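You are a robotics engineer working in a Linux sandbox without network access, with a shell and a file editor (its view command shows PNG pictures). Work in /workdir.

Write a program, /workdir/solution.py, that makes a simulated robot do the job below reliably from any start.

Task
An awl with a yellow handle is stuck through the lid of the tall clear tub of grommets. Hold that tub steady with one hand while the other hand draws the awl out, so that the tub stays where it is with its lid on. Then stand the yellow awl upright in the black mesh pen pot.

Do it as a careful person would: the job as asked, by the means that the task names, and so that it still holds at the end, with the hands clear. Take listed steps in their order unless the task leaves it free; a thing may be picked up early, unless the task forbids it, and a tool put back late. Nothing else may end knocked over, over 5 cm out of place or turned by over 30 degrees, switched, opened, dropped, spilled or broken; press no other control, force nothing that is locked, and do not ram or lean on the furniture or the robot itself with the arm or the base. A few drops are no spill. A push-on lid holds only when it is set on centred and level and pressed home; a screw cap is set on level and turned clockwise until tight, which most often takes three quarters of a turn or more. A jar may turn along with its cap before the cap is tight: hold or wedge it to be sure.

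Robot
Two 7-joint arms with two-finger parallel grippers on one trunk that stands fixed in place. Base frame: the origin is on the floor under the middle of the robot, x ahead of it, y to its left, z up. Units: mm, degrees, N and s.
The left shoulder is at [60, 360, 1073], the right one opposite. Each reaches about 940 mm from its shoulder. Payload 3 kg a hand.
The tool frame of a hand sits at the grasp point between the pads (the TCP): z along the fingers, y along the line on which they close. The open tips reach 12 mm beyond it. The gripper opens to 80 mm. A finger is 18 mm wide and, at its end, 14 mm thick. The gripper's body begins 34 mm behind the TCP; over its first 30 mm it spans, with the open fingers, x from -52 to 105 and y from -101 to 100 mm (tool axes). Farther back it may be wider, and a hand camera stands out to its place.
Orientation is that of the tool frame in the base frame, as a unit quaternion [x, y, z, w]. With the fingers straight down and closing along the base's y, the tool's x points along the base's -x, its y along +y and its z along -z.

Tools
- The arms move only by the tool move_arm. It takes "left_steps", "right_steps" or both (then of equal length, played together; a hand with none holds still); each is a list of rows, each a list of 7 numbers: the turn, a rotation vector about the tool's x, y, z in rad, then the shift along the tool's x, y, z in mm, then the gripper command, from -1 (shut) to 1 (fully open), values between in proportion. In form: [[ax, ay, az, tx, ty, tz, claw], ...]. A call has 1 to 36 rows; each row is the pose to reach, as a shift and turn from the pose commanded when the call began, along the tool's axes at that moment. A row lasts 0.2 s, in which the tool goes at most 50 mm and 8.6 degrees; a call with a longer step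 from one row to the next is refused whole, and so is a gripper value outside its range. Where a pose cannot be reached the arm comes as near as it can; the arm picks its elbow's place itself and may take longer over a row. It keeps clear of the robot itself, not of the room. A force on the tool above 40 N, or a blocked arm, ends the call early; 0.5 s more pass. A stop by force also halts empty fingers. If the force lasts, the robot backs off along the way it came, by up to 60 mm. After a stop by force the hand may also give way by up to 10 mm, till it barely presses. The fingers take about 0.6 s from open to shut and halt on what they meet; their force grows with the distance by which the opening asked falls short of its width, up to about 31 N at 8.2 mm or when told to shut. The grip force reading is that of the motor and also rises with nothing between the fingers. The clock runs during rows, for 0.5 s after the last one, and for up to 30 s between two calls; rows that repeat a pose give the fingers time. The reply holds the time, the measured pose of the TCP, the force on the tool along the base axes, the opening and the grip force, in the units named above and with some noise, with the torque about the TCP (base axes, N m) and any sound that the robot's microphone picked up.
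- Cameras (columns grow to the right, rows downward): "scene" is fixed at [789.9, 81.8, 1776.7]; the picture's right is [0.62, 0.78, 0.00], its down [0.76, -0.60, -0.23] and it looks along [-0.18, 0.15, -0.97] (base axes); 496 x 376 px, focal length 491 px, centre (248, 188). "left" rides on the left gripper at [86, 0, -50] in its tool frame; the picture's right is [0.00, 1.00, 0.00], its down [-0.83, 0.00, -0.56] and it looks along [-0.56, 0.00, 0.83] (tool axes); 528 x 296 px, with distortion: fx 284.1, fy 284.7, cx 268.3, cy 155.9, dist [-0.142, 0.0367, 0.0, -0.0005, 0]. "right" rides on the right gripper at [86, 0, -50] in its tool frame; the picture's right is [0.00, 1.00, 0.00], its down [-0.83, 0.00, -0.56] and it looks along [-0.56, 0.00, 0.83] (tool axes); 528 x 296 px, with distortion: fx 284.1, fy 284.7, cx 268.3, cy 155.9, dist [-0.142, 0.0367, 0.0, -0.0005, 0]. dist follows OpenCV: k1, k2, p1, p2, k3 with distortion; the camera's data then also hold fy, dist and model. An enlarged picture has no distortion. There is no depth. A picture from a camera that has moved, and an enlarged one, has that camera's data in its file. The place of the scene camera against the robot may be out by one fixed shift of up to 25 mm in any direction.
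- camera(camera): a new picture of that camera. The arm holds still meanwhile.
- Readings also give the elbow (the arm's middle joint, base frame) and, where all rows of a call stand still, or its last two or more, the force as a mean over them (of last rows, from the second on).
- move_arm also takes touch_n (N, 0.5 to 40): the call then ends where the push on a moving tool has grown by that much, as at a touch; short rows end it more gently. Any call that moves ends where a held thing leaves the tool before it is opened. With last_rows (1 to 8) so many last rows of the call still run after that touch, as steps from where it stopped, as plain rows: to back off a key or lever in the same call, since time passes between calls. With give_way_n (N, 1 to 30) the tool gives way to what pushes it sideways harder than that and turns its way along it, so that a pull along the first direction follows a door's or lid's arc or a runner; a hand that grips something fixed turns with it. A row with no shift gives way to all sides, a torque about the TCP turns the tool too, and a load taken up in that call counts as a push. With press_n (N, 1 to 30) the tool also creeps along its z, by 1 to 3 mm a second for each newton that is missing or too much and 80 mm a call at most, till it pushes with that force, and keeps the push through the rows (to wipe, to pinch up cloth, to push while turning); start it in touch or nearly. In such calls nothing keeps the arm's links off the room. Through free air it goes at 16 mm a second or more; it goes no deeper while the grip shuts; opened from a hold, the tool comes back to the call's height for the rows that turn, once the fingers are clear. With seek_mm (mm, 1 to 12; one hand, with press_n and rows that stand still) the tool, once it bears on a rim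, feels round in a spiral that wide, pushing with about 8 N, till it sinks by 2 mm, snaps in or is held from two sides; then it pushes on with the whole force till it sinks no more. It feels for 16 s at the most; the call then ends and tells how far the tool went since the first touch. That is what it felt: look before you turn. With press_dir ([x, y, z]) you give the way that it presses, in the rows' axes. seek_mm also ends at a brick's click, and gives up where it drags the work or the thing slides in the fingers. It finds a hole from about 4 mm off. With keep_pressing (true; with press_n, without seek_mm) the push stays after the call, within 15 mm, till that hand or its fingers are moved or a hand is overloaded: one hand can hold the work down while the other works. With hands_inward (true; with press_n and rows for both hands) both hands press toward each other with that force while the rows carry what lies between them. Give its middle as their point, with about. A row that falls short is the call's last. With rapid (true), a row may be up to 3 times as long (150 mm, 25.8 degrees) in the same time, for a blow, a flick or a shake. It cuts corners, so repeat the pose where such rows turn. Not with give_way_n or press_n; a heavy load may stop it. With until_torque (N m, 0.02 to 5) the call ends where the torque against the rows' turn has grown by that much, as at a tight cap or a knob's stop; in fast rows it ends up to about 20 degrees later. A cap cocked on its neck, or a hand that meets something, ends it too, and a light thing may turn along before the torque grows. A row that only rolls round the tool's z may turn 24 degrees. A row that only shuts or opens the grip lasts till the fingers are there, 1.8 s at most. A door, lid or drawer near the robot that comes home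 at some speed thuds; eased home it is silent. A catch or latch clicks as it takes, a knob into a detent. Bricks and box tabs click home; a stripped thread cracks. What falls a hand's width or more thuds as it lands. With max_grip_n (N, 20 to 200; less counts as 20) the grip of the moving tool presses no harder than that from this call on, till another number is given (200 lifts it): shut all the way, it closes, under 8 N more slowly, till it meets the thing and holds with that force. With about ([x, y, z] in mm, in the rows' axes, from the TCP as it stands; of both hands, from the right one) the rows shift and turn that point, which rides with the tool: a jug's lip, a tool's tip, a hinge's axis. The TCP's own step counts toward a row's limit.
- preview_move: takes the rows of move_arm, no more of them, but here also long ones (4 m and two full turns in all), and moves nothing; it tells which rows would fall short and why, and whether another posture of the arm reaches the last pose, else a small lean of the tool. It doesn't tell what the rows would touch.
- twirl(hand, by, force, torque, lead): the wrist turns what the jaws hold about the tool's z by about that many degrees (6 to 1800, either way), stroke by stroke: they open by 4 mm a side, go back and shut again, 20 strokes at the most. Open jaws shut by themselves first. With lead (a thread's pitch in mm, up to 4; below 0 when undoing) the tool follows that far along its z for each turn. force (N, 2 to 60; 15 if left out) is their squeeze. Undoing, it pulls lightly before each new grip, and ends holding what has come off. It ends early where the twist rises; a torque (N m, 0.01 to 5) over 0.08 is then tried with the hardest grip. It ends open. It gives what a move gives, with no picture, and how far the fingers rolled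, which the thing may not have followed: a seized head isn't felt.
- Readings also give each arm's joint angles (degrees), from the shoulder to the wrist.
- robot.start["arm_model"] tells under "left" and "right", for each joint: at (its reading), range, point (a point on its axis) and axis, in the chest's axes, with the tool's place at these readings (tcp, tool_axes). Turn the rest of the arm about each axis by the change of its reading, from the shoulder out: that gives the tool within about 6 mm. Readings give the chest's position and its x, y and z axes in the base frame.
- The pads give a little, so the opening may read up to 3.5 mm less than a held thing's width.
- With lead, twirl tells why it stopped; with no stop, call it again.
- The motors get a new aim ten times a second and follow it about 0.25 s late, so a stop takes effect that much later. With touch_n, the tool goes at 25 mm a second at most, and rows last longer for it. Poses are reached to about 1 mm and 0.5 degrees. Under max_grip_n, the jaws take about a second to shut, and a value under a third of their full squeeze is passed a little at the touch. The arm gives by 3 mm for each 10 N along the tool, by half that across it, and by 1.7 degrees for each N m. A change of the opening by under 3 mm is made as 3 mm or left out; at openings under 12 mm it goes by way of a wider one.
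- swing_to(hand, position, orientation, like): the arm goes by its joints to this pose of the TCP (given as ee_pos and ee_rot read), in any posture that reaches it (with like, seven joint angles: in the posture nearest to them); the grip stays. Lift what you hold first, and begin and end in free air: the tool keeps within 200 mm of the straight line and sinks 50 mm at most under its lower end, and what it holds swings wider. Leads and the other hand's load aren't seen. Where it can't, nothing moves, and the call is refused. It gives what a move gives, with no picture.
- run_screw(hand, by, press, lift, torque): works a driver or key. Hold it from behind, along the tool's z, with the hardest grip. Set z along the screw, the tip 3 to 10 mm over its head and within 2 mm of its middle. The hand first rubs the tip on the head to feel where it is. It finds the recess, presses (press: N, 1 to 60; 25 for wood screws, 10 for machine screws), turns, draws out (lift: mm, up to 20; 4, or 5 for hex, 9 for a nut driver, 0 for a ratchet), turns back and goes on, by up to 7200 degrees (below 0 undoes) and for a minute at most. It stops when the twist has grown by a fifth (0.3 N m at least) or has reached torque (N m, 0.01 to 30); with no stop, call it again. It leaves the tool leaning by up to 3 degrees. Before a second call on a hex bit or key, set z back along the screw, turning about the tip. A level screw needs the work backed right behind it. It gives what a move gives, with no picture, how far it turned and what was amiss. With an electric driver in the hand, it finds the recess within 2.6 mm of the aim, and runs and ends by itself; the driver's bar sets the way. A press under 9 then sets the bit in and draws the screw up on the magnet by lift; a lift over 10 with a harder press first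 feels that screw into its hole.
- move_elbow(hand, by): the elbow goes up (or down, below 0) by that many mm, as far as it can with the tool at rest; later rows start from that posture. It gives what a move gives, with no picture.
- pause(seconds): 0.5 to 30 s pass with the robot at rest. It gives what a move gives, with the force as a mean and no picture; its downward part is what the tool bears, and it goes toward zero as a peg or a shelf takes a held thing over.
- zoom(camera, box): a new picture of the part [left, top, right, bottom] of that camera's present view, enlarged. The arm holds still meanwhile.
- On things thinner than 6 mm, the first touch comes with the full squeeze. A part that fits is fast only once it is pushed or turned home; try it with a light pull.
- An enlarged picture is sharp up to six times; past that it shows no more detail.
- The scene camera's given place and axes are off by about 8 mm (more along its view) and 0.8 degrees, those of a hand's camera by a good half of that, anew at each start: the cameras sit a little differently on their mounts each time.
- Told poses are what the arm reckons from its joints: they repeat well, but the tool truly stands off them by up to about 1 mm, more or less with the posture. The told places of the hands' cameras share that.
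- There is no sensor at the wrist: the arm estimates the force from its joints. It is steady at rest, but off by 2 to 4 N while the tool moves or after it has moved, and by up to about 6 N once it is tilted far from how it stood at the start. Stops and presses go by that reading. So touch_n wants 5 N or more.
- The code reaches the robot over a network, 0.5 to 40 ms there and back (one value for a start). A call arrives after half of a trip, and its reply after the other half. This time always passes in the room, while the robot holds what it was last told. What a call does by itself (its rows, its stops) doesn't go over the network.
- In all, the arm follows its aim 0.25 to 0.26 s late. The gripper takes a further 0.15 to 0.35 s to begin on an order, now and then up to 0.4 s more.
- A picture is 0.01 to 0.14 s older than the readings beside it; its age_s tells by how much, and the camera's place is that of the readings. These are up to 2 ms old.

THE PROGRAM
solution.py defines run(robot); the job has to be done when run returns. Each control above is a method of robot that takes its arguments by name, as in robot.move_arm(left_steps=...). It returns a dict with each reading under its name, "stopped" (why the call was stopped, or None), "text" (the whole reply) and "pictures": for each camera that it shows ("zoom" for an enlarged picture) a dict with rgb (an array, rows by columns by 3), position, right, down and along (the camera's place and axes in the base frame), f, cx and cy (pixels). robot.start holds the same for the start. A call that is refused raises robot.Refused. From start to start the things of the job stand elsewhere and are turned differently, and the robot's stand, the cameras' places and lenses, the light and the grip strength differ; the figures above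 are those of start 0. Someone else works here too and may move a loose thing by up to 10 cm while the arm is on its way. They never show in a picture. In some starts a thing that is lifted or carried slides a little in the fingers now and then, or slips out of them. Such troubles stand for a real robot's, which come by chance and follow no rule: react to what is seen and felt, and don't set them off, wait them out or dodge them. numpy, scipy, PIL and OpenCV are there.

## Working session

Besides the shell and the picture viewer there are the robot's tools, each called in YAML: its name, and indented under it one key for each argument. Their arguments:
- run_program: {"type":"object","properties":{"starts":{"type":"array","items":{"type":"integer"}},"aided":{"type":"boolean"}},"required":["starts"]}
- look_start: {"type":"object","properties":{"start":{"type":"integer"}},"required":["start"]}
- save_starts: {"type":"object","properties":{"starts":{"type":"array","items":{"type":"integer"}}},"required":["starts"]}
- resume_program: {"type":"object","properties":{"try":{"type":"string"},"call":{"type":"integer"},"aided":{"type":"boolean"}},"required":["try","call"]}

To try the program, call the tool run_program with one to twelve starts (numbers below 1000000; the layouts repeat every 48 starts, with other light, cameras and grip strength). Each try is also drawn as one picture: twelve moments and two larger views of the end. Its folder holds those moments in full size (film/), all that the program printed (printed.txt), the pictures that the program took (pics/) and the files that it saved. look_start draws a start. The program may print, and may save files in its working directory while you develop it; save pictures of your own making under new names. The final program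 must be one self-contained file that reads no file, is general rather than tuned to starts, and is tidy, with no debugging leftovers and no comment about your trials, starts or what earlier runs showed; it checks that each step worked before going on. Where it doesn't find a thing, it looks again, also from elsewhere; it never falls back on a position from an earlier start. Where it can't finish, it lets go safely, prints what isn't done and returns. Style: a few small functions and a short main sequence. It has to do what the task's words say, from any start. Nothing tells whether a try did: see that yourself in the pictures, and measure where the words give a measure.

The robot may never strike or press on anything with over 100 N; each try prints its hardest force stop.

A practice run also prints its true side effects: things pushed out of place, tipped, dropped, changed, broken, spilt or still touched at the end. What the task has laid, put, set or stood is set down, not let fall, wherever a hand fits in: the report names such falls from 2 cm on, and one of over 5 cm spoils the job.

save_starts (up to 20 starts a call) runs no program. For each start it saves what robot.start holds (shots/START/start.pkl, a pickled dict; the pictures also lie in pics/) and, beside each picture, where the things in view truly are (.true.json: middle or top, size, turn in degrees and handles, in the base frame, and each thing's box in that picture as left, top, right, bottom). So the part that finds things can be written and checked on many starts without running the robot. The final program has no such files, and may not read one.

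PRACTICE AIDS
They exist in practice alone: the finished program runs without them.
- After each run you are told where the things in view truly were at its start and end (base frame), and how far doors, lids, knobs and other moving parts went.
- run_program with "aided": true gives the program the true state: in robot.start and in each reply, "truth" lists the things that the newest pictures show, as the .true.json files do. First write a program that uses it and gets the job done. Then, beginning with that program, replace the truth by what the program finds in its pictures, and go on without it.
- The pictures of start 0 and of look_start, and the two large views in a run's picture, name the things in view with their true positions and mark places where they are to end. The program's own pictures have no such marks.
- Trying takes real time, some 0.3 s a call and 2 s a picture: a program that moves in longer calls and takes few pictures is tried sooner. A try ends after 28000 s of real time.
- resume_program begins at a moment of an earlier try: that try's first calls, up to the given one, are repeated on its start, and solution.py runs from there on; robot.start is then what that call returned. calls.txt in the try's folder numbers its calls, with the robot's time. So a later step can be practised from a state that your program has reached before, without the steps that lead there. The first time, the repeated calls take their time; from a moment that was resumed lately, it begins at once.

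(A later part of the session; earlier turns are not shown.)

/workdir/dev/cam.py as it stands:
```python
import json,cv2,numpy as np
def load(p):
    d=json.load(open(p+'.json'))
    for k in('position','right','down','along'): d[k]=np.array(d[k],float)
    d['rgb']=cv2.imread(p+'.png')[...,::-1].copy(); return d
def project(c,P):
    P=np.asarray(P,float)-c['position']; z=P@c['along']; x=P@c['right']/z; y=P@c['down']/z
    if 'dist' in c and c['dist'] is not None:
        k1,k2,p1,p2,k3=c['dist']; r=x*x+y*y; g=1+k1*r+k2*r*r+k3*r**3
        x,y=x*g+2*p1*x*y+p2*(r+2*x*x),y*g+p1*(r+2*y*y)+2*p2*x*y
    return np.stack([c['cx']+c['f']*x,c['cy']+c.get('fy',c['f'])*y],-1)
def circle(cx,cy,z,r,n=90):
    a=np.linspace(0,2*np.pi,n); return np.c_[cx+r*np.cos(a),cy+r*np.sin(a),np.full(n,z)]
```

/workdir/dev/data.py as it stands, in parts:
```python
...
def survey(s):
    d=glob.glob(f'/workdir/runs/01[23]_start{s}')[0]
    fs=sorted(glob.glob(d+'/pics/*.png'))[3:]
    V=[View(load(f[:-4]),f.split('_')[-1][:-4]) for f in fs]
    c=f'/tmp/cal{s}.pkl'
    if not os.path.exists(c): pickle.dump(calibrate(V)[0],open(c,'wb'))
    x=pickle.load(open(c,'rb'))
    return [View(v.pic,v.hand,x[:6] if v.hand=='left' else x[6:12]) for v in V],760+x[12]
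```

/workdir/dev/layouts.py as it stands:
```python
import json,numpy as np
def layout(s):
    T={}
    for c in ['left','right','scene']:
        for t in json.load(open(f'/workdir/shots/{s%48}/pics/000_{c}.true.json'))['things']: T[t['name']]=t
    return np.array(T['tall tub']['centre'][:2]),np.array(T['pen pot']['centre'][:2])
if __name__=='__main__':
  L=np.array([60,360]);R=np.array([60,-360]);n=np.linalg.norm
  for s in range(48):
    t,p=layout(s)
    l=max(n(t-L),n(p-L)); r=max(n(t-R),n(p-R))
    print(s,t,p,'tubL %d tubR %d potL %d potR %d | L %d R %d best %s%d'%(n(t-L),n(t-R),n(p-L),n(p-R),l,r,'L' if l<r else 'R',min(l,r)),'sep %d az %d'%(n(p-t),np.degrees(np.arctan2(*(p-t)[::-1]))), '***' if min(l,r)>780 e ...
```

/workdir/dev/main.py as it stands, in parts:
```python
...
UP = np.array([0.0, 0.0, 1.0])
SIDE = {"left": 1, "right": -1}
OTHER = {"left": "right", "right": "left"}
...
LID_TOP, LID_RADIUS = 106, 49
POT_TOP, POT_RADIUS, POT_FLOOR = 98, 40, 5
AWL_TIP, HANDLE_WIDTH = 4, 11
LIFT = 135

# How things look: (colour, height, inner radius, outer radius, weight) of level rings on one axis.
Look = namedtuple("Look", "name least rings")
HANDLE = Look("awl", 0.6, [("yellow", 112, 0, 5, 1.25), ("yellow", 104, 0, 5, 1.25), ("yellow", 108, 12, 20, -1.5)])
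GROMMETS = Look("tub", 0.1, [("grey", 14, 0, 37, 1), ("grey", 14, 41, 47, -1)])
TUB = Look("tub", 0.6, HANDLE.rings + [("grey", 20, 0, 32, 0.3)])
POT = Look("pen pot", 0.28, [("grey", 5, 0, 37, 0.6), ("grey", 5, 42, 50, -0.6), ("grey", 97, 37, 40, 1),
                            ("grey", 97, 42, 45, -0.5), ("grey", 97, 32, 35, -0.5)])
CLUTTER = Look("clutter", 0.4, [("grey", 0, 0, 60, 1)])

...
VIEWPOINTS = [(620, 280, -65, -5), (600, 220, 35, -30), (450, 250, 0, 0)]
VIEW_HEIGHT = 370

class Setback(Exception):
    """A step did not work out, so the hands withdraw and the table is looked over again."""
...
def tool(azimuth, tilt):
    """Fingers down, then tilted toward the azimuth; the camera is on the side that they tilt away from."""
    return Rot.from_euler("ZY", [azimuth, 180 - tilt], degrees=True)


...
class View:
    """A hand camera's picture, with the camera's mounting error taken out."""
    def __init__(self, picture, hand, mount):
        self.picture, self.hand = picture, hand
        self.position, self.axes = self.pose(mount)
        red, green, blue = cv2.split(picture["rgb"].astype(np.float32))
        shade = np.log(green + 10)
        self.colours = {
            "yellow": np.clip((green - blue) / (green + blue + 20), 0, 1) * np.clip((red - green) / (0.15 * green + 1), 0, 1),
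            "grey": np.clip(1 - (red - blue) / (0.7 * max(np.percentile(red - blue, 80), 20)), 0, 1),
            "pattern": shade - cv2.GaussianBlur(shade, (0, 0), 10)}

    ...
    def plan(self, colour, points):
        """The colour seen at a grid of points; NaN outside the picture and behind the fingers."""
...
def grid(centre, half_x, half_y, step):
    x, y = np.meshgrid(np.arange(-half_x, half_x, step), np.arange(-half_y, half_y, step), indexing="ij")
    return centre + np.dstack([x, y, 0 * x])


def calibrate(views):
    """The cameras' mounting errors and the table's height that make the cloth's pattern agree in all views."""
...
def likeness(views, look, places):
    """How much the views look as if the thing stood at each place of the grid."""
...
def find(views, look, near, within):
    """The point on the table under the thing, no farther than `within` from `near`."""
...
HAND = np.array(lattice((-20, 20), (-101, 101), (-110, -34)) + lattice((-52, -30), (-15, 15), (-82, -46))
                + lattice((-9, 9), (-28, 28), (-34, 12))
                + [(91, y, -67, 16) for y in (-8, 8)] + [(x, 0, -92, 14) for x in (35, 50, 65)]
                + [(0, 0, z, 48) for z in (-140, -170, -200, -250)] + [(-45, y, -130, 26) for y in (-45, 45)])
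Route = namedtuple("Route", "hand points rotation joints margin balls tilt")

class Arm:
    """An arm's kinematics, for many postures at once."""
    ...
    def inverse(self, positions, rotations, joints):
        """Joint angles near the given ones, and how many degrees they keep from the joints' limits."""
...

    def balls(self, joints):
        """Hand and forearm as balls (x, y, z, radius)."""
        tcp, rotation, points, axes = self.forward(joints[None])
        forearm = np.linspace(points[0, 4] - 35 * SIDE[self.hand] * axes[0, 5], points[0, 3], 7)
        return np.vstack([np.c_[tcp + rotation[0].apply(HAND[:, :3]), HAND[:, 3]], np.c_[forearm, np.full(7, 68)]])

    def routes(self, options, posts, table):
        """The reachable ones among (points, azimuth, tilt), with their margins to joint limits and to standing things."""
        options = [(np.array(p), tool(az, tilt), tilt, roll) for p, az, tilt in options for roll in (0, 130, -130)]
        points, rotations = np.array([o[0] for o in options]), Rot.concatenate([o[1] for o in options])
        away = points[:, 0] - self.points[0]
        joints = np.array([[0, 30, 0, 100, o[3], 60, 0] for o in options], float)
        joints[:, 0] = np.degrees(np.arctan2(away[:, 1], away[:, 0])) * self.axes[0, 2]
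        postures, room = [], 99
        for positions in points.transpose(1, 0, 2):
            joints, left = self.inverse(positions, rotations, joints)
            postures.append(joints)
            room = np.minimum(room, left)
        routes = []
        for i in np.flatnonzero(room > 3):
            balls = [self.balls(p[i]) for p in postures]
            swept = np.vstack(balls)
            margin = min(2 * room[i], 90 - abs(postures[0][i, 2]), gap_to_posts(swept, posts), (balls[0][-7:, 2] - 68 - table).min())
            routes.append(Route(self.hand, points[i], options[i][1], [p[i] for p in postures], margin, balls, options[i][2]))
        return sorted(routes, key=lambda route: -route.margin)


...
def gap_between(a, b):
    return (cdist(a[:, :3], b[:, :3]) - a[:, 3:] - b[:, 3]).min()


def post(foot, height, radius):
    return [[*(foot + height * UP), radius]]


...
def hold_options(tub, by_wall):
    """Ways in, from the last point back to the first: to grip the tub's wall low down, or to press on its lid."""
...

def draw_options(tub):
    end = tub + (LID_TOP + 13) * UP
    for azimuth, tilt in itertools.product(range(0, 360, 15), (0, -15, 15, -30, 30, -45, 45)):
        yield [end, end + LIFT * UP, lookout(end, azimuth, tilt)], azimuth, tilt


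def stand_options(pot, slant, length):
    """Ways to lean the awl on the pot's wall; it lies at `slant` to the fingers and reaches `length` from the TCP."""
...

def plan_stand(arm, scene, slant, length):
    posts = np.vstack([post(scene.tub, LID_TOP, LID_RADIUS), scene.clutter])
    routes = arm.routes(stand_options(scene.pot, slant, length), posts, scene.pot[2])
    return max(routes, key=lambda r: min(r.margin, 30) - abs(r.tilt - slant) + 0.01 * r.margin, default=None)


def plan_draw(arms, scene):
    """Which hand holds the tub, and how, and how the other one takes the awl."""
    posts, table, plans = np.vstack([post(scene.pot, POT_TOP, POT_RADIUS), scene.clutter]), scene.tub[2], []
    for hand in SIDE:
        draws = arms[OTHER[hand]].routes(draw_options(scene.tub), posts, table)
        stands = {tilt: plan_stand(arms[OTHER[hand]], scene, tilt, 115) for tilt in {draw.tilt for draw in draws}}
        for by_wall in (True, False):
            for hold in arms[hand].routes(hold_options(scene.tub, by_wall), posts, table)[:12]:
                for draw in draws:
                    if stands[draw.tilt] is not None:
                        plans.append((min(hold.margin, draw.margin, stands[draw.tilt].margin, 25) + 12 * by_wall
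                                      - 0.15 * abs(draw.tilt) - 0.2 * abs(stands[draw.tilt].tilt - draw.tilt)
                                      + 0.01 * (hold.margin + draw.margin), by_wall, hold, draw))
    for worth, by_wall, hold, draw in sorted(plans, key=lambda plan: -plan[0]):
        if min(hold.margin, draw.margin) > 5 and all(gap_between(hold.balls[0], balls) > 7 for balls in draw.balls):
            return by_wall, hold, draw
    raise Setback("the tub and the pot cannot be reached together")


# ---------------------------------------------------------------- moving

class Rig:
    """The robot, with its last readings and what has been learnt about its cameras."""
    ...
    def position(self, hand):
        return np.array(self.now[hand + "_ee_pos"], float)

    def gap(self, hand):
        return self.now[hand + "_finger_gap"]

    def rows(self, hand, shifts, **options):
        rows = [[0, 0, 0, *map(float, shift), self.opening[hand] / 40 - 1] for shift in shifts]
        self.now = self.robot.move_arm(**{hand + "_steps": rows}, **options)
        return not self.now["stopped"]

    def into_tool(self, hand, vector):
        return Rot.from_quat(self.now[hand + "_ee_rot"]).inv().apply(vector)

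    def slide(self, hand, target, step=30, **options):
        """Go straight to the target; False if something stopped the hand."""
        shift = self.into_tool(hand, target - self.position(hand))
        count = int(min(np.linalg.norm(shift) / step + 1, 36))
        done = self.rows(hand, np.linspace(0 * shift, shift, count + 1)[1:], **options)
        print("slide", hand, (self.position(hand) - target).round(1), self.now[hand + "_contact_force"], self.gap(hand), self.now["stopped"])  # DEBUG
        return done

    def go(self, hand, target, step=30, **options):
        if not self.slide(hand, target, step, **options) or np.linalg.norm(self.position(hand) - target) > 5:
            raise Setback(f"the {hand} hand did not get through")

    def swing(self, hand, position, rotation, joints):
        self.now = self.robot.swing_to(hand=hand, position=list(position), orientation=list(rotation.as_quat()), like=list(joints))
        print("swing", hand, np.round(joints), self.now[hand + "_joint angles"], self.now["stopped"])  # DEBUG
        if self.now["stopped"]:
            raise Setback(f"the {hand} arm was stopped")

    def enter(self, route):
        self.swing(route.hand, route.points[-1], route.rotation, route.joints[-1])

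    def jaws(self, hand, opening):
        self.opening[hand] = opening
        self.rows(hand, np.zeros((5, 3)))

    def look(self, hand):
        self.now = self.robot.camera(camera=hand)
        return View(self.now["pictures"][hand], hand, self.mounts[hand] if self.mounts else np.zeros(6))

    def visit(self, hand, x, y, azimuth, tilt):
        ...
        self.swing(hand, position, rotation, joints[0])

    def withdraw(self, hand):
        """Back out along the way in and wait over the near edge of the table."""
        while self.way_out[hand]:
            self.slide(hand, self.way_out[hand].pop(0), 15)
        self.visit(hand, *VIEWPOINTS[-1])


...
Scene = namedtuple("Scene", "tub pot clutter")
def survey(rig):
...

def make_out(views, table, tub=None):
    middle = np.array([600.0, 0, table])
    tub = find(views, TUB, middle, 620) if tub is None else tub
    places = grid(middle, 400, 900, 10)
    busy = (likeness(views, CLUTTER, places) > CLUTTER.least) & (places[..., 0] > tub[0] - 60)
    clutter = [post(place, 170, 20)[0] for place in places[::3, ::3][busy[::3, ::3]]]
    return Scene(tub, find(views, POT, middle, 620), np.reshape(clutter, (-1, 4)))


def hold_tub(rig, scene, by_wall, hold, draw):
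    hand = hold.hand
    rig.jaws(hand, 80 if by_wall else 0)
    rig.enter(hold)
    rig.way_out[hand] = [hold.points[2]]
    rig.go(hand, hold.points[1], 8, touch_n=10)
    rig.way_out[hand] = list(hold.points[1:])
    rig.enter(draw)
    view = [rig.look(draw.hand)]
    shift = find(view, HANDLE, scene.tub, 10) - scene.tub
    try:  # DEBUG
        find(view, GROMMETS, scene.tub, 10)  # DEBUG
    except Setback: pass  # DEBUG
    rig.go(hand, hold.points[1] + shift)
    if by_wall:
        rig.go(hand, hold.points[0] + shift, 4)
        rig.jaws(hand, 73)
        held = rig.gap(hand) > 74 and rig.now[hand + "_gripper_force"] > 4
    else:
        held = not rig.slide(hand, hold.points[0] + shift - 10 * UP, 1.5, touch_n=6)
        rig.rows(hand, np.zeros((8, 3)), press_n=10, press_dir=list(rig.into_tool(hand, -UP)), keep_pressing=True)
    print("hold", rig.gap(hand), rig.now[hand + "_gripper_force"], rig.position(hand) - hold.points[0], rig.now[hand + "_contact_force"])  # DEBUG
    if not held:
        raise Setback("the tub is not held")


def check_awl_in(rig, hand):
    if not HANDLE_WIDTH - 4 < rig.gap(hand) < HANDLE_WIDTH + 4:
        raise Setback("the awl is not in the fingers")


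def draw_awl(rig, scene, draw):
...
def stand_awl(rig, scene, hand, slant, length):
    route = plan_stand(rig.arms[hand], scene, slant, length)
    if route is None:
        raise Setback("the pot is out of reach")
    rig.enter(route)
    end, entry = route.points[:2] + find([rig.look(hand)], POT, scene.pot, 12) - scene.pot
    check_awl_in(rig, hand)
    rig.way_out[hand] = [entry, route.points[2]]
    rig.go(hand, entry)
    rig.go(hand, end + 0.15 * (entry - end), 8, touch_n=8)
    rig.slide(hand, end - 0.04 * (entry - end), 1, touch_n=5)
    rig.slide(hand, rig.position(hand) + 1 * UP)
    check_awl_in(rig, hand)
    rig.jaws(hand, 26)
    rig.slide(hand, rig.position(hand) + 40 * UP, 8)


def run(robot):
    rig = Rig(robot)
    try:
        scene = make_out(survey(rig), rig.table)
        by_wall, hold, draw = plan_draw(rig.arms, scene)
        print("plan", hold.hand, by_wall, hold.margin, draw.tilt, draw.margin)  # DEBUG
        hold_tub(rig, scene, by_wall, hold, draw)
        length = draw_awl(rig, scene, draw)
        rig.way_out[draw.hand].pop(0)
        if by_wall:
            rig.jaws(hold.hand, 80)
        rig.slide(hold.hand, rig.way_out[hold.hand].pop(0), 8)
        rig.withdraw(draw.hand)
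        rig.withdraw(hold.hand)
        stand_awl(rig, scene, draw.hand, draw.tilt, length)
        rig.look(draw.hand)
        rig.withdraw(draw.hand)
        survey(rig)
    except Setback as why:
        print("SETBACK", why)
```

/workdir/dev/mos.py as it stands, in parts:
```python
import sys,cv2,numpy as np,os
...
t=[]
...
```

```bash
cd /workdir; python - <<'E'
s=open('dev/main.py').read()
s=s.replace("VIEW_HEIGHT = 370","PARKING = (380, 560, 32, 0)\nVIEW_HEIGHT = 370")
a=s.index("def plan_stand"); b=s.index("# ---------------------------------------------------------------- moving")
s=s[:a]+'''def passes(arm, joints, route, other):
    """Whether the arm, awl included, keeps off the other arm's balls as it swings from these joint angles to the route."""
    return all(gap_between(arm.balls(step, AWL), other) > 20 for step in np.linspace(joints, route.joints[-1], 6))


def stand_routes(arm, scene, slant, length):
    posts = np.vstack([post(scene.tub, LID_TOP, LID_RADIUS), scene.clutter])
    return [r for r in arm.routes(stand_options(scene.pot, slant, length), posts, scene.pot[2]) if r.margin > 5]


def choose_stand(arm, routes, slant, joints, other):
    """The roomiest way to the pot that leans the awl least and needs no wide swing."""
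    for route in sorted(routes, key=lambda r: abs(r.tilt - slant) - min(r.margin, 30) + 0.03 * abs(r.joints[-1] - joints).max()):
        if gap_between(route.balls[0], other) > 25 and passes(arm, joints, route, other):
            return route


def plan_draw(arms, parked, scene):
    """Which hand holds the tub, and how, and how the other one takes the awl."""
    posts, table, plans, stands = np.vstack([post(scene.pot, POT_TOP, POT_RADIUS), scene.clutter]), scene.tub[2], [], {}
    for holder, drawer in OTHER.items():
        holds = [(by_wall, hold) for by_wall in (True, False)
                 for hold in arms[holder].routes(hold_options(scene.tub, by_wall, SIDE[holder]), posts, table)]
        for (by_wall, hold), draw in itertools.product(holds, arms[drawer].routes(draw_options(scene.tub), posts, table)):
            margin = min(hold.margin, draw.margin)
            if margin > 5 and abs(hold.rotation.as_matrix()[:, 1] @ draw.rotation.as_matrix()[:, 1]) > 0.4:
                plans.append((min(margin, 25) + 15 * by_wall - 0.15 * abs(draw.tilt) + 0.01 * margin, by_wall, hold, draw))
    for _, by_wall, hold, draw in sorted(plans, key=lambda plan: -plan[0]):
        arm, key = arms[draw.hand], (draw.hand, draw.tilt)
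        if key not in stands:
            stands[key] = stand_routes(arm, scene, draw.tilt, 115)
        if (stands[key] and gap_between(hold.balls[0], draw.balls[0]) > 7
                and passes(arms[hold.hand], parked[hold.hand], hold, arm.balls(parked[draw.hand]))
                and passes(arm, parked[draw.hand], draw, hold.balls[0])
                and choose_stand(arm, stands[key], draw.tilt, draw.joints[-1], hold.balls[0])):
            return by_wall, hold, draw
    raise Setback("the tub and the pot cannot be reached together")


'''+s[b:]
s=s.replace("hold_options(scene.tub, by_wall, SIDE[holder])","hold_options(scene.tub, by_wall)")
s=s.replace('Route = namedtuple','AWL = np.vstack([HAND, [(0, 0, z, 5) for z in range(20, 120, 15)]])\nRoute = namedtuple')
s=s.replace("def balls(self, joints):","def balls(self, joints, shape=HAND):").replace("apply(HAND[:, :3]), HAND[:, 3]]","apply(shape[:, :3]), shape[:, 3]]")
s=s.replace("self.visit(hand, *VIEWPOINTS[-1])","self.visit(hand, *PARKING)")
s=s.replace("    def gap(self, hand):","    def joints(self, hand):\n        return np.array(self.now[hand + \"_joint angles\"], float)\n\n    def gap(self, hand):")
s=s.replace("    route = plan_stand(rig.arms[hand], scene, slant, length)\n","    arm, other = rig.arms[hand], rig.arms[OTHER[hand]].balls(rig.joints(OTHER[hand]))\n    route = choose_stand(arm, stand_routes(arm, scene, slant, length), slant, rig.joints(hand), other)\n")
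a=s.index("def run(robot)")
s=s[:a]+'''def run(robot):
    rig = Rig(robot)
    try:
        scene = make_out(survey(rig), rig.table)
        for hand in SIDE: rig.withdraw(hand)
        by_wall, hold, draw = plan_draw(rig.arms, {hand: rig.joints(hand) for hand in SIDE}, scene)
        print("plan", hold.hand, by_wall, hold.margin, draw.tilt, draw.margin)  # DEBUG
        hold_tub(rig, scene, by_wall, hold, draw)
        length = draw_awl(rig, scene, draw)
        rig.go(draw.hand, draw.points[2])
        rig.way_out[draw.hand] = []
        stand_awl(rig, scene, draw.hand, draw.tilt, length)
        rig.look(draw.hand)
        rig.withdraw(draw.hand)
        if by_wall:
            rig.jaws(hold.hand, 80)
        rig.withdraw(hold.hand)
        survey(rig)
    except (Setback, robot.Refused) as why:
        print("SETBACK", why)
'''
s=s.replace('''        print("swing", hand, np.round(joints), self.now[hand + "_joint angles"], self.now["stopped"])  # DEBUG\n''','''        if abs(joints - self.joints(hand)).max() > 15: print("swing", hand, np.round(joints), self.joints(hand), self.now["stopped"])  # DEBUG\n''')
s=s.replace('''        print("slide", hand,''','''        if not done or np.linalg.norm(self.position(hand) - target) > 2: print("slide", hand,''')
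open('dev/main.py','w').write(s)
E
cat > dev/t3.py <<'E'
import sys,time,pickle; sys.path.insert(0,'/workdir/dev')
from main import *
from layouts import layout
d=pickle.load(open('/workdir/shots/0/start.pkl','rb'))
arms={h:Arm(d,h) for h in SIDE}
x,y,a,t=PARKING
parked={h:arms[h].inverse(np.array([x,y*SIDE[h],1130.]),Rot.concatenate([tool(a*SIDE[h],t)]),np.array([[15.0, 0, 0, 110, 0, 70, 0]]))[0][0] for h in SIDE}
def az(r): x=r.rotation.apply([0,1,0]); return round(np.degrees(np.arctan2(-x[0],x[1])))
def show(s,tub,pot):
    sc=Scene(np.r_[tub,760],np.r_[pot,760],np.zeros((0,4))); t=time.time()
    try:
        w,h,dr=plan_draw(arms,parked,sc); st=choose_stand(arms[dr.hand],stand_routes(arms[dr.hand],sc,dr.tilt,115),dr.tilt,dr.joints[-1],h.balls[0])
        print(s,tub,pot,h.hand,'wall' if w else 'LID','az',az(h),'m%d'%h.margin,h.joints[0][[2,4]].astype(int),'| draw',az(dr),dr.tilt,'m%d'%dr.margin,'gap %d'%gap_between(h.balls[0],dr.balls[0]),'| stand',az(st),st.tilt,'m%d'%st.margin,'t%.1f'%(time.time()-t),flush=True)
    except Setback as e: print(s,e)
if __name__=='__main__':
  print(parked)
  for s in (map(int,sys.argv[1:]) if sys.argv[1:] else range(48)): show(s,*layout(s))
E
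timeout 500 python dev/t3.py 0 1 2 3 4 5 6 9 20 33; cp dev/main.py solution.py
```

```text
{'left': array([ -7.9363737 , -34.93118171, -20.23212919, 141.23485807,
       -11.98714076,  72.37469768,  10.93256536]), 'right': array([ -7.93865286, -34.92520302, -20.22810903, 141.2306982 ,
       -11.98806029,  72.36888165,  10.93729454])}
0 [650.  28.] [829. 380.] right wall az 155 m83 [  6 -93] | draw -30 0 m89 gap 9 | stand 15 8 m86 t2.9
1 [ 694. -200.] [570.  78.] left wall az 175 m69 [   4 -106] | draw 0 0 m87 gap 9 | stand 0 -18 m25 t3.0
2 the tub and the pot cannot be reached together
3 [ 497. -100.] [652. 155.] right wall az 135 m46 [ -5 -72] | draw -45 0 m63 gap 8 | stand -30 -8 m64 t3.2
4 [600.  31.] [577. 228.] left wall az -155 m57 [-12 -89] | draw 30 0 m81 gap 9 | stand 135 18 m8 t8.4
5 [600. -35.] [451.  42.] right wall az -100 m46 [ -4 106] | draw -75 15 m67 gap 13 | stand -90 7 m31 t16.0
6 [ 650. -263.] [ 486. -176.] right wall az -100 m69 [-7 83] | draw 135 -30 m61 gap 7 | stand 150 -22 m58 t2.5
9 [ 700. -324.] [646. -60.] left LID az -40 m24 [-29  18] | draw 135 0 m68 gap 11 | stand -150 8 m49 t8.6
20 [ 650. -204.] [499. -46.] left wall az -160 m55 [-10 -66] | draw 30 0 m75 gap 8 | stand 180 8 m52 t2.8
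33 [ 785. -150.] [775. 359.] right wall az -100 m80 [-7 86] | draw -45 30 m29 gap 7 | stand 0 22 m64 t4.0
```

run_program:
  starts: [0,1,2]
  aided: true

```text
start 0: the program ran to its end; ended at 23 s after 14 calls; force stops 0; side effects: none; picture: runs/015_start0/film.png
truly, at the start (base frame, mm): tall tub middle [650.0, 28.0, 812.0], turned -90.0 degrees; grommet awl middle [649.0, 28.0, 819.0], turned -70.0 degrees; pen pot middle [829.0, 380.0, 809.0], turned -151.0 degrees; tall tub lid middle [650.0, 28.0, 863.0], turned -90.0 degrees
truly, at the end (base frame, mm): tall tub middle [650.0, 28.0, 812.0], turned -90.0 degrees; grommet awl middle [649.0, 28.0, 819.0], turned -70.0 degrees; pen pot middle [829.0, 380.0, 809.0], turned -151.0 degrees
find tub [647.   29.  759.8] 1.26
find pen pot [825.  377.  759.8] 0.46
SETBACK the tub and the pot cannot be reached together

start 1: the program crashed; ended at 45 s after 19 calls; force stops 0; side effects: none; picture: runs/015_start1/film.png
truly, at the start (base frame, mm): tall tub middle [694.0, -200.0, 812.0], turned -90.0 degrees; grommet awl middle [693.0, -200.0, 819.0], turned -70.0 degrees; pen pot middle [570.0, 78.0, 809.0], turned -112.0 degrees; tall tub lid middle [694.0, -200.0, 863.0], turned -90.0 degrees
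truly, at the end (base frame, mm): tall tub middle [694.0, -200.0, 812.0], turned -90.0 degrees; grommet awl middle [693.0, -200.0, 819.0], turned -70.0 degrees; pen pot middle [570.0, 78.0, 809.0], turned -112.0 degrees; tall tub lid middle [694.0, -200.0, 863.0], turned -90.0 degrees
find tub [ 691.  -199.   759.2] 1.26
find pen pot [569.   77.  759.2] 0.46
plan left True 70.31530096174058 0 87.77508025340626
find awl [ 691.5 -199.   759.2] 1.18
find tub [ 693.  -196.   759.2] 0.31
Traceback (most recent call last):
  File "solution.py", line 470, in run
    hold_tub(rig, scene, by_wall, hold, draw)
    ~~~~~~~~^^^^^^^^^^^^^^^^^^^^^^^^^^^^^^^^^
  File "solution.py", line 408, in hold_tub
    rig.go(hand, hold.points[1] + shift)
    ~~~~~~^^^^^^^^^^^^^^^^^^^^^^^^^^^^^^
  File "solution.py", line 338, in go
    if not self.slide(hand, target, step, **options) or np.linalg.norm(self.position(hand) - target) > 5:
           ~~~~~~~~~~^^^^^^^^^^^^^^^^^^^^^^^^^^^^^^^
  File "solution.py", line 331, in slide
    shift = self.into_tool(hand, target - self.position(hand))
                                          ~~~~~~~~~~~~~^^^^^^
  File "solution.py", line 313, in position
    return np.array(self.now[hand + "_ee_pos"], float)
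                    ~~~~~~~~^^^^^^^^^^^^^^^^^^
KeyError: 'left_ee_pos'

start 2: the program ran to its end; ended at 24 s after 14 calls; force stops 0; side effects: none; picture: runs/015_start2/film.png
truly, at the start (base frame, mm): tall tub middle [650.0, -386.0, 812.0], turned -90.0 degrees; grommet awl middle [648.0, -386.0, 819.0], turned -70.0 degrees; pen pot middle [481.0, -137.0, 809.0], turned 1.0 degrees; tall tub lid middle [650.0, -386.0, 863.0], turned -90.0 degrees
truly, at the end (base frame, mm): tall tub middle [650.0, -386.0, 812.0], turned -90.0 degrees; grommet awl middle [648.0, -386.0, 819.0], turned -70.0 degrees; pen pot middle [481.0, -137.0, 809.0], turned 1.0 degrees; tall tub lid middle [650.0, -386.0, 863.0], turned -90.0 degrees
find tub [ 647.  -385.   761.2] 1.11
find pen pot [ 481.  -137.   761.2] 0.53
SETBACK the tub and the pot cannot be reached together
```

```bash
cd /workdir; cat > dev/data2.py <<'E'
import sys,glob,pickle,os; sys.path.insert(0,'/workdir/dev')
from cam import load
import main; from main import *
from layouts import layout
def pics(d): return sorted(glob.glob(d+'/pics/*.png'))[3:]
def hand_of(f): return f.split('_')[-1][:-4]
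def surveyed(d):
    fs=pics(d); c='/tmp/cal_'+d.replace('/','_')+'.pkl'
    if not os.path.exists(c): pickle.dump(calibrate([View(load(f[:-4]),hand_of(f),np.zeros(6)) for f in fs[:6]]),open(c,'wb'))
    m,z=pickle.load(open(c,'rb'))
    return [View(load(f[:-4]),hand_of(f),m[hand_of(f)]) for f in fs],z
E
cat > /tmp/a.py <<'E'
import sys; sys.path.insert(0,'/workdir/dev')
from data2 import *
T=[]
for s in (0,2,3,7,8,9,12,13,17,19,21,23):
    V,z=surveyed(glob.glob(f'runs/01[23]_start{s}')[0])
    P=grid(np.array([600.,0,z]),400,900,10); L=likeness(V,CLUTTER,P)
    im=np.dstack([L*255]*3).clip(0,255).astype(np.uint8); im[L>0.4]=(0,200,200); im[L>0.5]=(0,0,255)
    im=cv2.resize(im,None,fx=3,fy=3,interpolation=cv2.INTER_NEAREST)
    for p in layout(s): cv2.circle(im,(int((p[1]+900)*.3),int((p[0]-200)*.3)),13,(0,255,0),1)
    im=im[::-1,::-1].copy(); cv2.putText(im,str(s),(5,20),0,.7,(0,255,0),2); T.append(im)
cv2.imwrite('/tmp/m.png',np.vstack([np.hstack(T[i:i+3]) for i in range(0,12,3)]))
E
python /tmp/a.py
```

```text
(no output)
```

View /tmp/m.png

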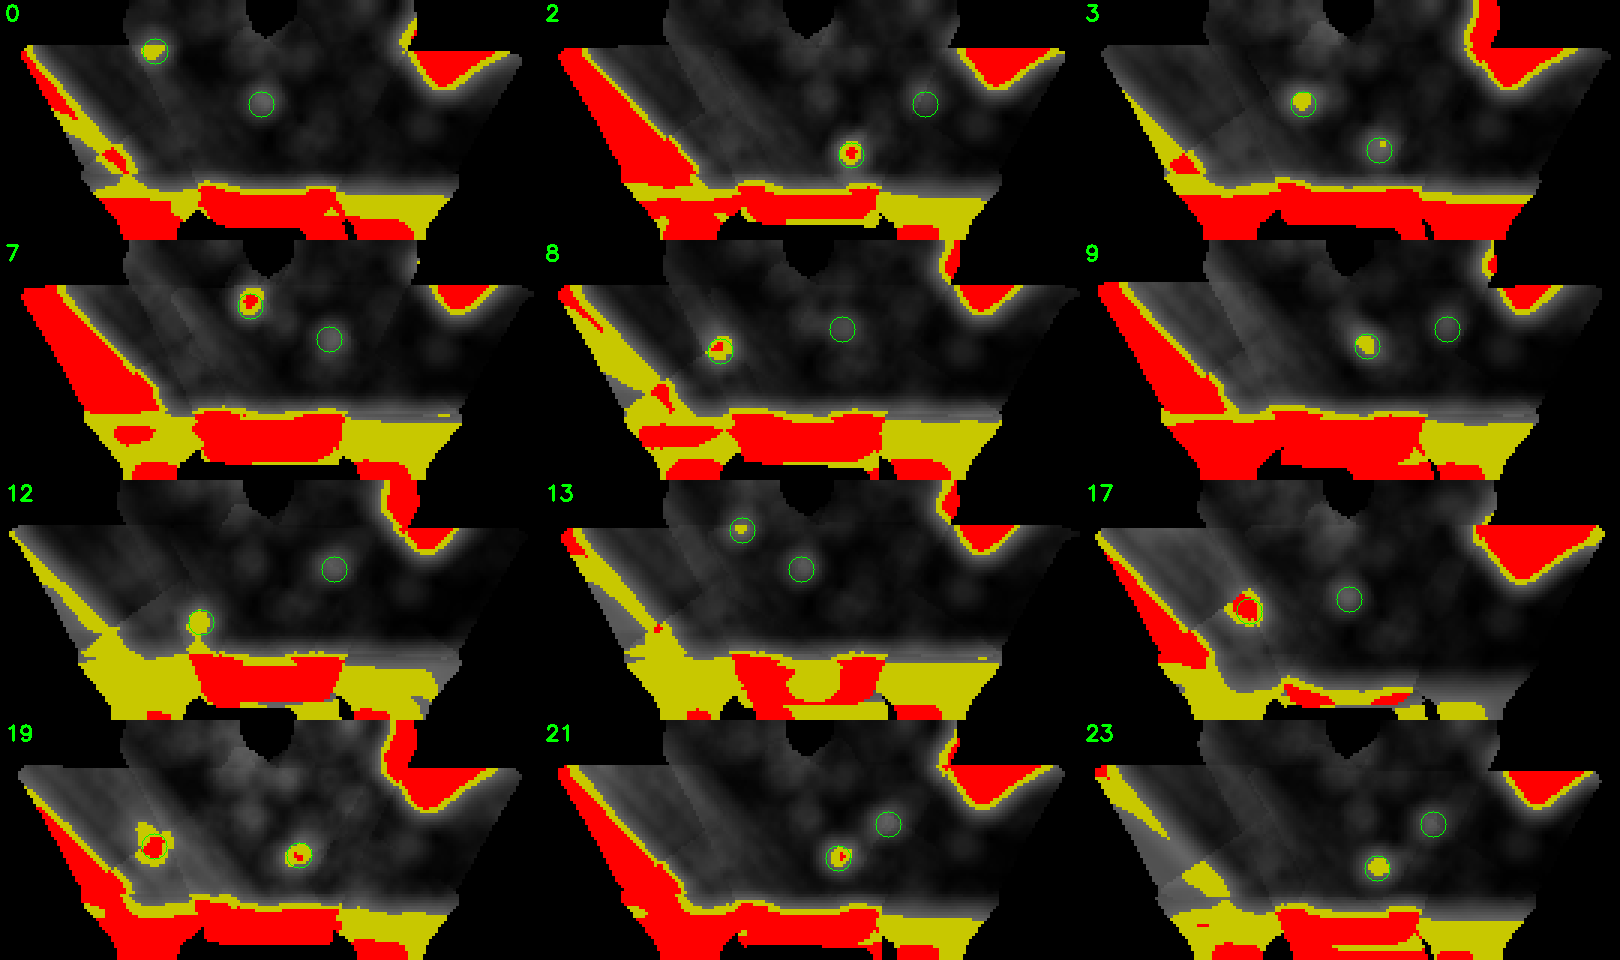

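```bash
cd /workdir; python - <<'E'
s=open('dev/main.py').read()
s=s.replace('''            "pattern": shade''','''            "black": red < 0.4 * np.percentile(red, 80),
            "pattern": shade''').replace('[("grey", 0, 0, 60, 1)]','[("black", 0, 0, 60, 1)]')
a=s.index("def passes"); b=s.index("# ---------------------------------------------------------------- moving")
s=s[:a]+'''def stand_route(arm, joints, scene, slant, length):
    """The roomiest way to the pot that leans the awl least and needs no wide swing from these joint angles."""
    posts = np.vstack([post(scene.tub, LID_TOP, LID_RADIUS), scene.clutter])
    routes = arm.routes(stand_options(scene.pot, slant, length), posts, scene.pot[2])
    return min(routes, key=lambda r: abs(r.tilt - slant) - min(r.margin, 20) + 0.03 * abs(r.joints[-1] - joints).max(), default=None)


def keep_apart(arm, parked, hold, draw):
    """Whether the holder can come in under the waiting drawer, and the drawer then come down beside it."""
    way_in = [arm.balls(joints) for joints in np.linspace(parked, hold.joints[-1], 6)]
    return (gap_between(hold.balls[0], draw.balls[0]) > 7 and gap_between(hold.balls[0], draw.balls[1]) > 20
            and all(gap_between(balls, draw.balls[-1]) > 25 for balls in hold.balls + way_in))


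def plan_draw(arms, parked, scene):
    """Which hand holds the tub, and how, and how the other one takes the awl."""
    posts, table, plans, stands = np.vstack([post(scene.pot, POT_TOP, POT_RADIUS), scene.clutter]), scene.tub[2], [], {}
    for holder, drawer in OTHER.items():
        draws = arms[drawer].routes(draw_options(scene.tub), posts, table)
        for tilt in {draw.tilt for draw in draws}:
            stands[tilt] = stand_route(arms[drawer], parked[drawer], scene, tilt, 115)
        for by_wall in (True, False):
            for hold, draw in itertools.product(arms[holder].routes(hold_options(scene.tub, by_wall), posts, table), draws):
                if stands[draw.tilt] and abs(hold.rotation.as_matrix()[:, 1] @ draw.rotation.as_matrix()[:, 1]) > 0.4:
                    margin, lean = min(hold.margin, draw.margin), abs(stands[draw.tilt].tilt - draw.tilt)
                    worth = min(margin, 25) + 0.01 * margin + 15 * by_wall - 0.15 * abs(draw.tilt) - 0.4 * lean
                    plans.append((worth, by_wall, hold, draw))
    for _, by_wall, hold, draw in sorted(plans, key=lambda plan: -plan[0]):
        if keep_apart(arms[hold.hand], parked[hold.hand], hold, draw):
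            return by_wall, hold, draw
    raise Setback("the tub and the pot cannot be reached together")


'''+s[b:]
s=s.replace('AWL = np.vstack([HAND, [(0, 0, z, 5) for z in range(20, 120, 15)]])\n','')
s=s.replace("def balls(self, joints, shape=HAND):","def balls(self, joints):").replace("apply(shape[:, :3]), shape[:, 3]]","apply(HAND[:, :3]), HAND[:, 3]]")
s=s.replace("return sorted(routes, key=lambda route: -route.margin)","return [route for route in routes if route.margin > 5]")
a=s.index("        if by_wall:\n            end = tub + 33"); b=s.index("def draw_options")
s=s[:a]+'''        end = tub + 33 * UP - 25 * ahead if by_wall else tub + (LID_TOP + 12) * UP - 40 * ahead
        near = end - 45 * ahead + (0 if by_wall else 20) * UP
        points = [end, near, near + 120 * UP, near + (250 if by_wall else 190) * UP - 110 * ahead]
        yield (points, azimuth + 180, -64) if by_wall else (points, azimuth, 72)


'''+s[b:]
s=s.replace('''        self.now = self.robot.camera(camera=hand)
        return View(self.now["pictures"][hand], hand,''','''        return View(self.robot.camera(camera=hand)["pictures"][hand], hand,''')
a=s.index("def make_out"); b=s.index("def check_awl_in")
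s=s[:a]+'''def make_out(views, table, tub=None):
    middle = np.array([600.0, 0, table])
    tub, pot = find(views, TUB, middle, 620) if tub is None else tub, find(views, POT, middle, 620)
    places = grid(middle, 400, 900, 15)
    places = places[likeness(views, CLUTTER, places) > CLUTTER.least]
    places = places[(places[:, 0] > min(tub[0], pot[0])) & (cdist(places, [tub, pot]).min(1) > 130)]
    return Scene(tub, pot, np.vstack([TRUNK] + [post(place, 170, 20) for place in places]))


def hold_tub(rig, scene, by_wall, hold, draw):
    hand = hold.hand
    rig.jaws(hand, 80 if by_wall else 0)
    rig.enter(draw)
    rig.enter(hold)
    rig.way_out[hand] = list(hold.points[2:])
    rig.go(hand, hold.points[2])
    view = [rig.look(draw.hand)]
    find(view, HANDLE, scene.tub, 10), find(view, GROMMETS, scene.tub, 10)
    rig.go(hand, hold.points[1], 8, touch_n=10)
    rig.way_out[hand] = list(hold.points[1:])
    view = [rig.look(draw.hand)]
    shift = find(view, HANDLE, scene.tub, 10) - scene.tub
    find(view, GROMMETS, scene.tub, 10)  # DEBUG
    rig.go(hand, hold.points[1] + shift)
    if by_wall:
        rig.go(hand, hold.points[0] + shift, 4)
        rig.jaws(hand, 73)
        held = rig.gap(hand) > 74 and rig.now[hand + "_gripper_force"] > 4
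    else:
        rig.go(hand, hold.points[0] + shift + 15 * UP, 8)
        held = not rig.slide(hand, hold.points[0] + shift - 10 * UP, 1.5, touch_n=6)
        rig.rows(hand, np.zeros((8, 3)), press_n=10, press_dir=list(rig.into_tool(hand, -UP)), keep_pressing=True)
    print("hold", rig.gap(hand), rig.now[hand + "_gripper_force"], rig.position(hand) - hold.points[0], rig.now[hand + "_contact_force"])  # DEBUG
    if not held:
        raise Setback("the tub is not held")


'''+s[b:]
s=s.replace("LIFT = 135\n","LIFT = 135\nTRUNK = [0, 0, 2000, 170]\n").replace('Look("tub", 0.1,','Look("tub", -0.1,')
s=s.replace("    arm, other = rig.arms[hand], rig.arms[OTHER[hand]].balls(rig.joints(OTHER[hand]))\n    route = choose_stand(arm, stand_routes(arm, scene, slant, length), slant, rig.joints(hand), other)\n","    route = stand_route(rig.arms[hand], rig.joints(hand), scene, slant, length)\n")
s=s.replace('''        stand_awl(rig, scene, draw.hand, draw.tilt, length)
        rig.look(draw.hand)
        rig.withdraw(draw.hand)
        if by_wall:
            rig.jaws(hold.hand, 80)
        rig.withdraw(hold.hand)
''','''        if by_wall:
            rig.jaws(hold.hand, 80)
        else:
            rig.slide(hold.hand, rig.position(hold.hand) + 25 * UP, 5)
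        rig.withdraw(hold.hand)
        stand_awl(rig, scene, draw.hand, draw.tilt, length)
        rig.look(draw.hand)
        rig.withdraw(draw.hand)
''')
open('dev/main.py','w').write(s)
t=open('dev/t3.py').read()
t=t.replace("st=choose_stand(arms[dr.hand],stand_routes(arms[dr.hand],sc,dr.tilt,115),dr.tilt,dr.joints[-1],h.balls[0])","st=stand_route(arms[dr.hand],dr.joints[-1],sc,dr.tilt,115)").replace("np.zeros((0,4))","np.array([TRUNK],float)")
open('dev/t3.py','w').write(t)
E
timeout 500 python dev/t3.py 0 1 2 3 4 5 6 9 20 33; cp dev/main.py solution.py
```

```text
{'left': array([ -7.9363737 , -34.93118171, -20.23212919, 141.23485807,
       -11.98714076,  72.37469768,  10.93256536]), 'right': array([ -7.93865286, -34.92520302, -20.22810903, 141.2306982 ,
       -11.98806029,  72.36888165,  10.93729454])}
0 [650.  28.] [829. 380.] right wall az -175 m25 [   0 -130] | draw 0 0 m85 gap 9 | stand 45 8 m79 t8.2
1 [ 694. -200.] [570.  78.] left wall az 155 m46 [  -3 -133] | draw -30 0 m82 gap 9 | stand 0 -8 m81 t7.2
2 [ 650. -386.] [ 481. -137.] left LID az -75 m16 [-22 120] | draw 90 0 m67 gap 7 | stand 120 8 m22 t5.0
3 [ 497. -100.] [652. 155.] left wall az 100 m7 [ -1 126] | draw 75 15 m20 gap 13 | stand 60 23 m80 t8.5
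4 [600.  31.] [577. 228.] right wall az -100 m36 [ -3 111] | draw 45 -15 m83 gap 9 | stand 60 -23 m63 t7.7
5 [600. -35.] [451.  42.] right wall az -100 m34 [14 99] | draw 45 -15 m65 gap 9 | stand 15 -23 m38 t8.5
6 [ 650. -263.] [ 486. -176.] right wall az -100 m69 [ 8 75] | draw 135 -30 m61 gap 7 | stand 135 -22 m23 t6.9
9 [ 700. -324.] [646. -60.] left LID az -70 m30 [-21 125] | draw 105 0 m73 gap 11 | stand 135 8 m68 t5.2
20 [ 650. -204.] [499. -46.] right wall az -100 m64 [ 9 80] | draw -75 15 m56 gap 13 | stand -105 7 m65 t7.8
33 [ 785. -150.] [775. 359.] right wall az -100 m79 [10 72] | draw -45 30 m29 gap 7 | stand 0 22 m64 t6.3
```

run_program:
  starts: [0,1,2]
  aided: true

```text
start 0: the program ran to its end; ended at 134 s after 61 calls; force stops 0; side effects: none; picture: runs/016_start0/film.png
truly, at the start (base frame, mm): tall tub middle [650.0, 28.0, 812.0], turned -90.0 degrees; grommet awl middle [649.0, 28.0, 819.0], turned -70.0 degrees; pen pot middle [829.0, 380.0, 809.0], turned -151.0 degrees; tall tub lid middle [650.0, 28.0, 863.0], turned -90.0 degrees
truly, at the end (base frame, mm): tall tub middle [650.0, 28.0, 812.0], turned -90.0 degrees; grommet awl middle [812.0, 364.0, 819.0], turned -24.0 degrees; pen pot middle [829.0, 379.0, 809.0], turned -152.0 degrees; tall tub lid middle [650.0, 28.0, 863.0], turned -90.0 degrees
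find tub [647.   27.  760.1] 1.27
find pen pot [827.  375.  760.1] 0.46
plan right True 24.20907957879632 0 85.33973621060971
find awl [648.   28.5 760.1] 1.16
find tub [649.5  26.5 760.1] 0.28
find awl [648.5  28.5 760.1] 1.14
find tub [648.   25.5 760.1] 0.32
hold 76.2 11.8 [ 2.20486745  1.47889357 -0.4423322 ] [-2.1, 1.2, -2.1]
find awl [649.   25.5 760.1] 1.17
slide left [ 0.4 -0.3  6.9] [-0.9, 0.2, 1.5] 27.9 stopped in row 25 (left hand): the force on the tool changed by as much as was asked; the commanded pose now lies on the row's line, as far along as the tool got
awl [649.4  25.2 878. ] 114.85766779702556 10.8 [-0.3, 0.9, 0.8]
find pen pot [829.  379.5 760.1] 0.53
slide left [-0.7 -0.2  4.5] [-0.9, -0.4, 1.3] 10.6 stopped in row 26 (left hand): the force on the tool changed by as much as was asked; the commanded pose now lies on the row's line, as far along as the tool got

start 1: the program ran to its end; ended at 139 s after 61 calls; force stops 0; side effects: none; picture: runs/016_start1/film.png
truly, at the start (base frame, mm): tall tub middle [694.0, -200.0, 812.0], turned -90.0 degrees; grommet awl middle [693.0, -200.0, 819.0], turned -70.0 degrees; pen pot middle [570.0, 78.0, 809.0], turned -112.0 degrees; tall tub lid middle [694.0, -200.0, 863.0], turned -90.0 degrees
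truly, at the end (base frame, mm): tall tub middle [694.0, -201.0, 812.0], turned -89.0 degrees; grommet awl middle [595.0, 78.0, 819.0], turned -28.0 degrees; pen pot middle [570.0, 78.0, 809.0], turned -112.0 degrees; tall tub lid middle [694.0, -201.0, 863.0], turned -89.0 degrees
find tub [ 691.  -199.   761.1] 1.27
find pen pot [569.   77.  761.1] 0.47
plan left True 46.588766114447 0 82.92512655008166
find awl [ 691.5 -199.   761.1] 1.16
find tub [ 695.5 -196.5  761.1] 0.28
find awl [ 691.5 -199.   761.1] 1.17
find tub [ 692.5 -195.5  761.1] 0.32
hold 75.0 8.5 [-0.14230532  0.03454346 -0.02611103] [0.4, 2.3, -0.1]
find awl [ 691.5 -200.5  761.1] 1.15
slide right [ 0.3 -0.2  5.7] [0.2, -0.1, 1.0] 28.0 stopped in row 27 (right hand): the force on the tool changed by as much as was asked; the commanded pose now lies on the row's line, as far along as the tool got
awl [ 691.8 -200.7  877.8] 113.77388897323715 9.9 [0.3, 0.0, 0.0]
find pen pot [571.   78.  761.1] 0.41
slide right [1.3 0.8 4.6] [0.3, -0.2, 0.6] 9.8 stopped in row 26 (right hand): the force on the tool changed by as much as was asked; the commanded pose now lies on the row's line, as far along as the tool got

start 2: the program ran to its end; ended at 135 s after 62 calls; force stops 0; side effects: none; picture: runs/016_start2/film.png
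truly, at the start (base frame, mm): tall tub middle [650.0, -386.0, 812.0], turned -90.0 degrees; grommet awl middle [648.0, -386.0, 819.0], turned -70.0 degrees; pen pot middle [481.0, -137.0, 809.0], turned 1.0 degrees; tall tub lid middle [650.0, -386.0, 863.0], turned -90.0 degrees
truly, at the end (base frame, mm): tall tub middle [650.0, -387.0, 812.0], turned -90.0 degrees; grommet awl middle [494.0, -157.0, 819.0], turned -30.0 degrees; pen pot middle [481.0, -137.0, 809.0], turned 1.0 degrees; tall tub lid middle [650.0, -387.0, 863.0], turned -90.0 degrees
truly, parts that move: tool case lid turns from 0 (shut) to 105 (open) degrees: -0 at the start, -0 to -0 on the way, -0 at the end
find tub [ 647. -385.  761.] 1.13
find pen pot [ 481. -137.  761.] 0.52
plan left False 20.64945896034081 0 65.7779319843813
find awl [ 647.5 -387.   761. ] 1.08
find tub [ 648.5 -390.   761. ] 0.36
find awl [ 647.5 -387.   761. ] 1.08
find tub [ 648.5 -390.   761. ] 0.33
slide left [ 0.3 -1.   9. ] [3.4, 2.5, 1.6] 0.0 stopped in row 14 (left hand): the force on the tool changed by as much as was asked; the commanded pose now lies on the row's line, as far along as the tool got
hold 0.0 29.3 [ 0.74592711 -2.69231012 -1.36463334] [3.4, 3.1, 9.6]
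find awl [ 647.5 -387.   761. ] 1.08
slide right [0.  0.4 6.3] [-0.1, -0.3, -0.1] 28.1 stopped in row 26 (right hand): the force on the tool changed by as much as was asked; the commanded pose now lies on the row's line, as far along as the tool got
awl [ 647.5 -386.6  878.3] 114.83536665939891 9.6 [1.1, 0.1, -0.6]
slide left [ 0.3  0.3 -6.3] [3.3, 2.7, 1.0] 0.0 None
find pen pot [ 481. -137.  761.] 0.49
slide right [ 0.6 -0.5  4.5] [-0.7, 0.4, 0.8] 9.6 stopped in row 25 (right hand): the force on the tool changed by as much as was asked; the commanded pose now lies on the row's line, as far along as the tool got
```

View /workdir/runs/016_start0/film.png

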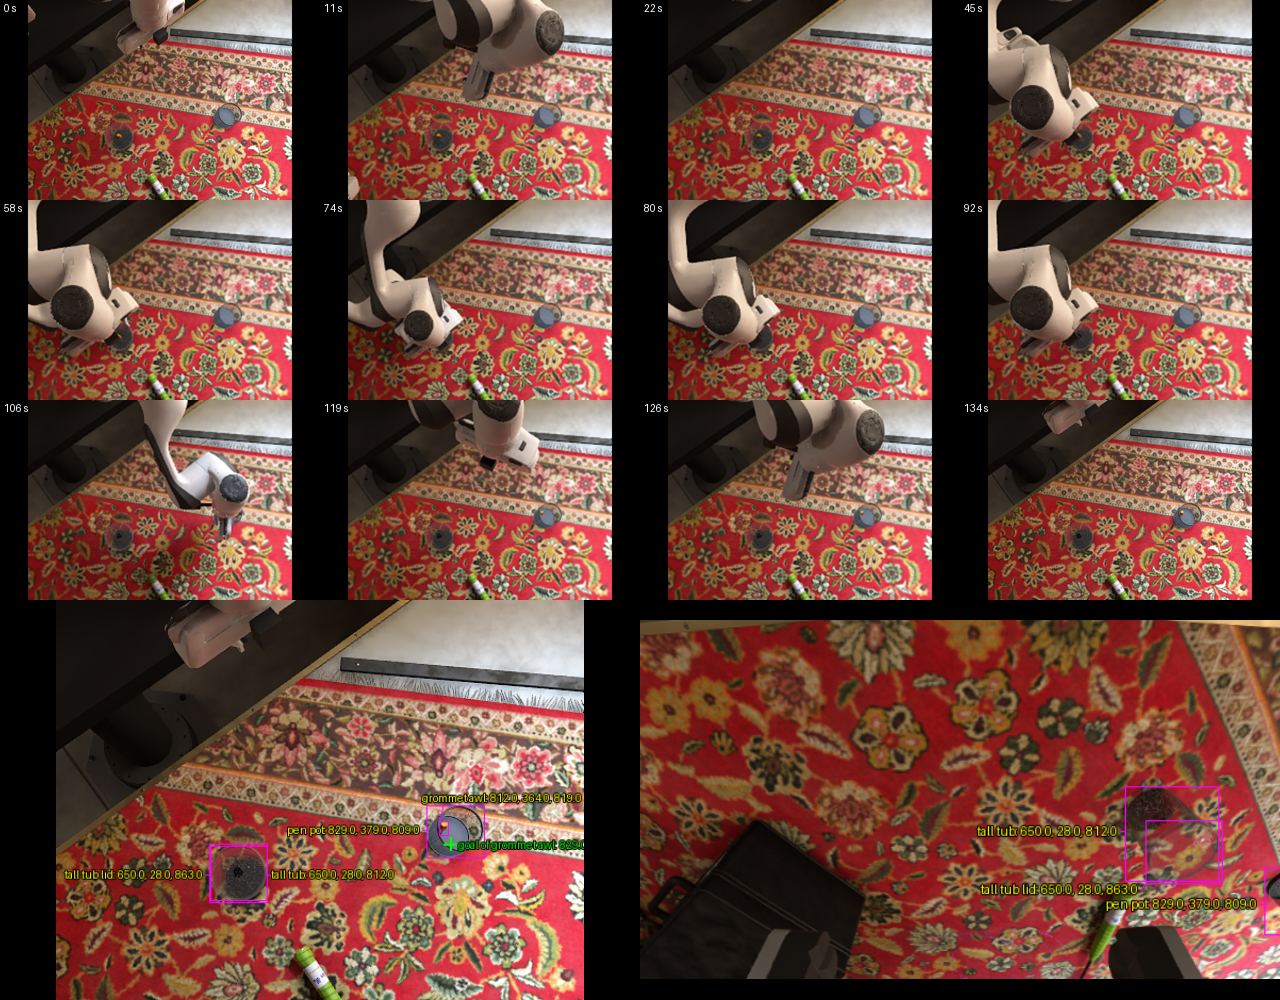

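```bash
cd /workdir; python dev/mos.py /tmp/m.png 3 528 $(for s in 0 1 2; do ls runs/016_start$s/pics/*.png | sed -n '11,15p;17p'; done)
```

```text
(no output)
```

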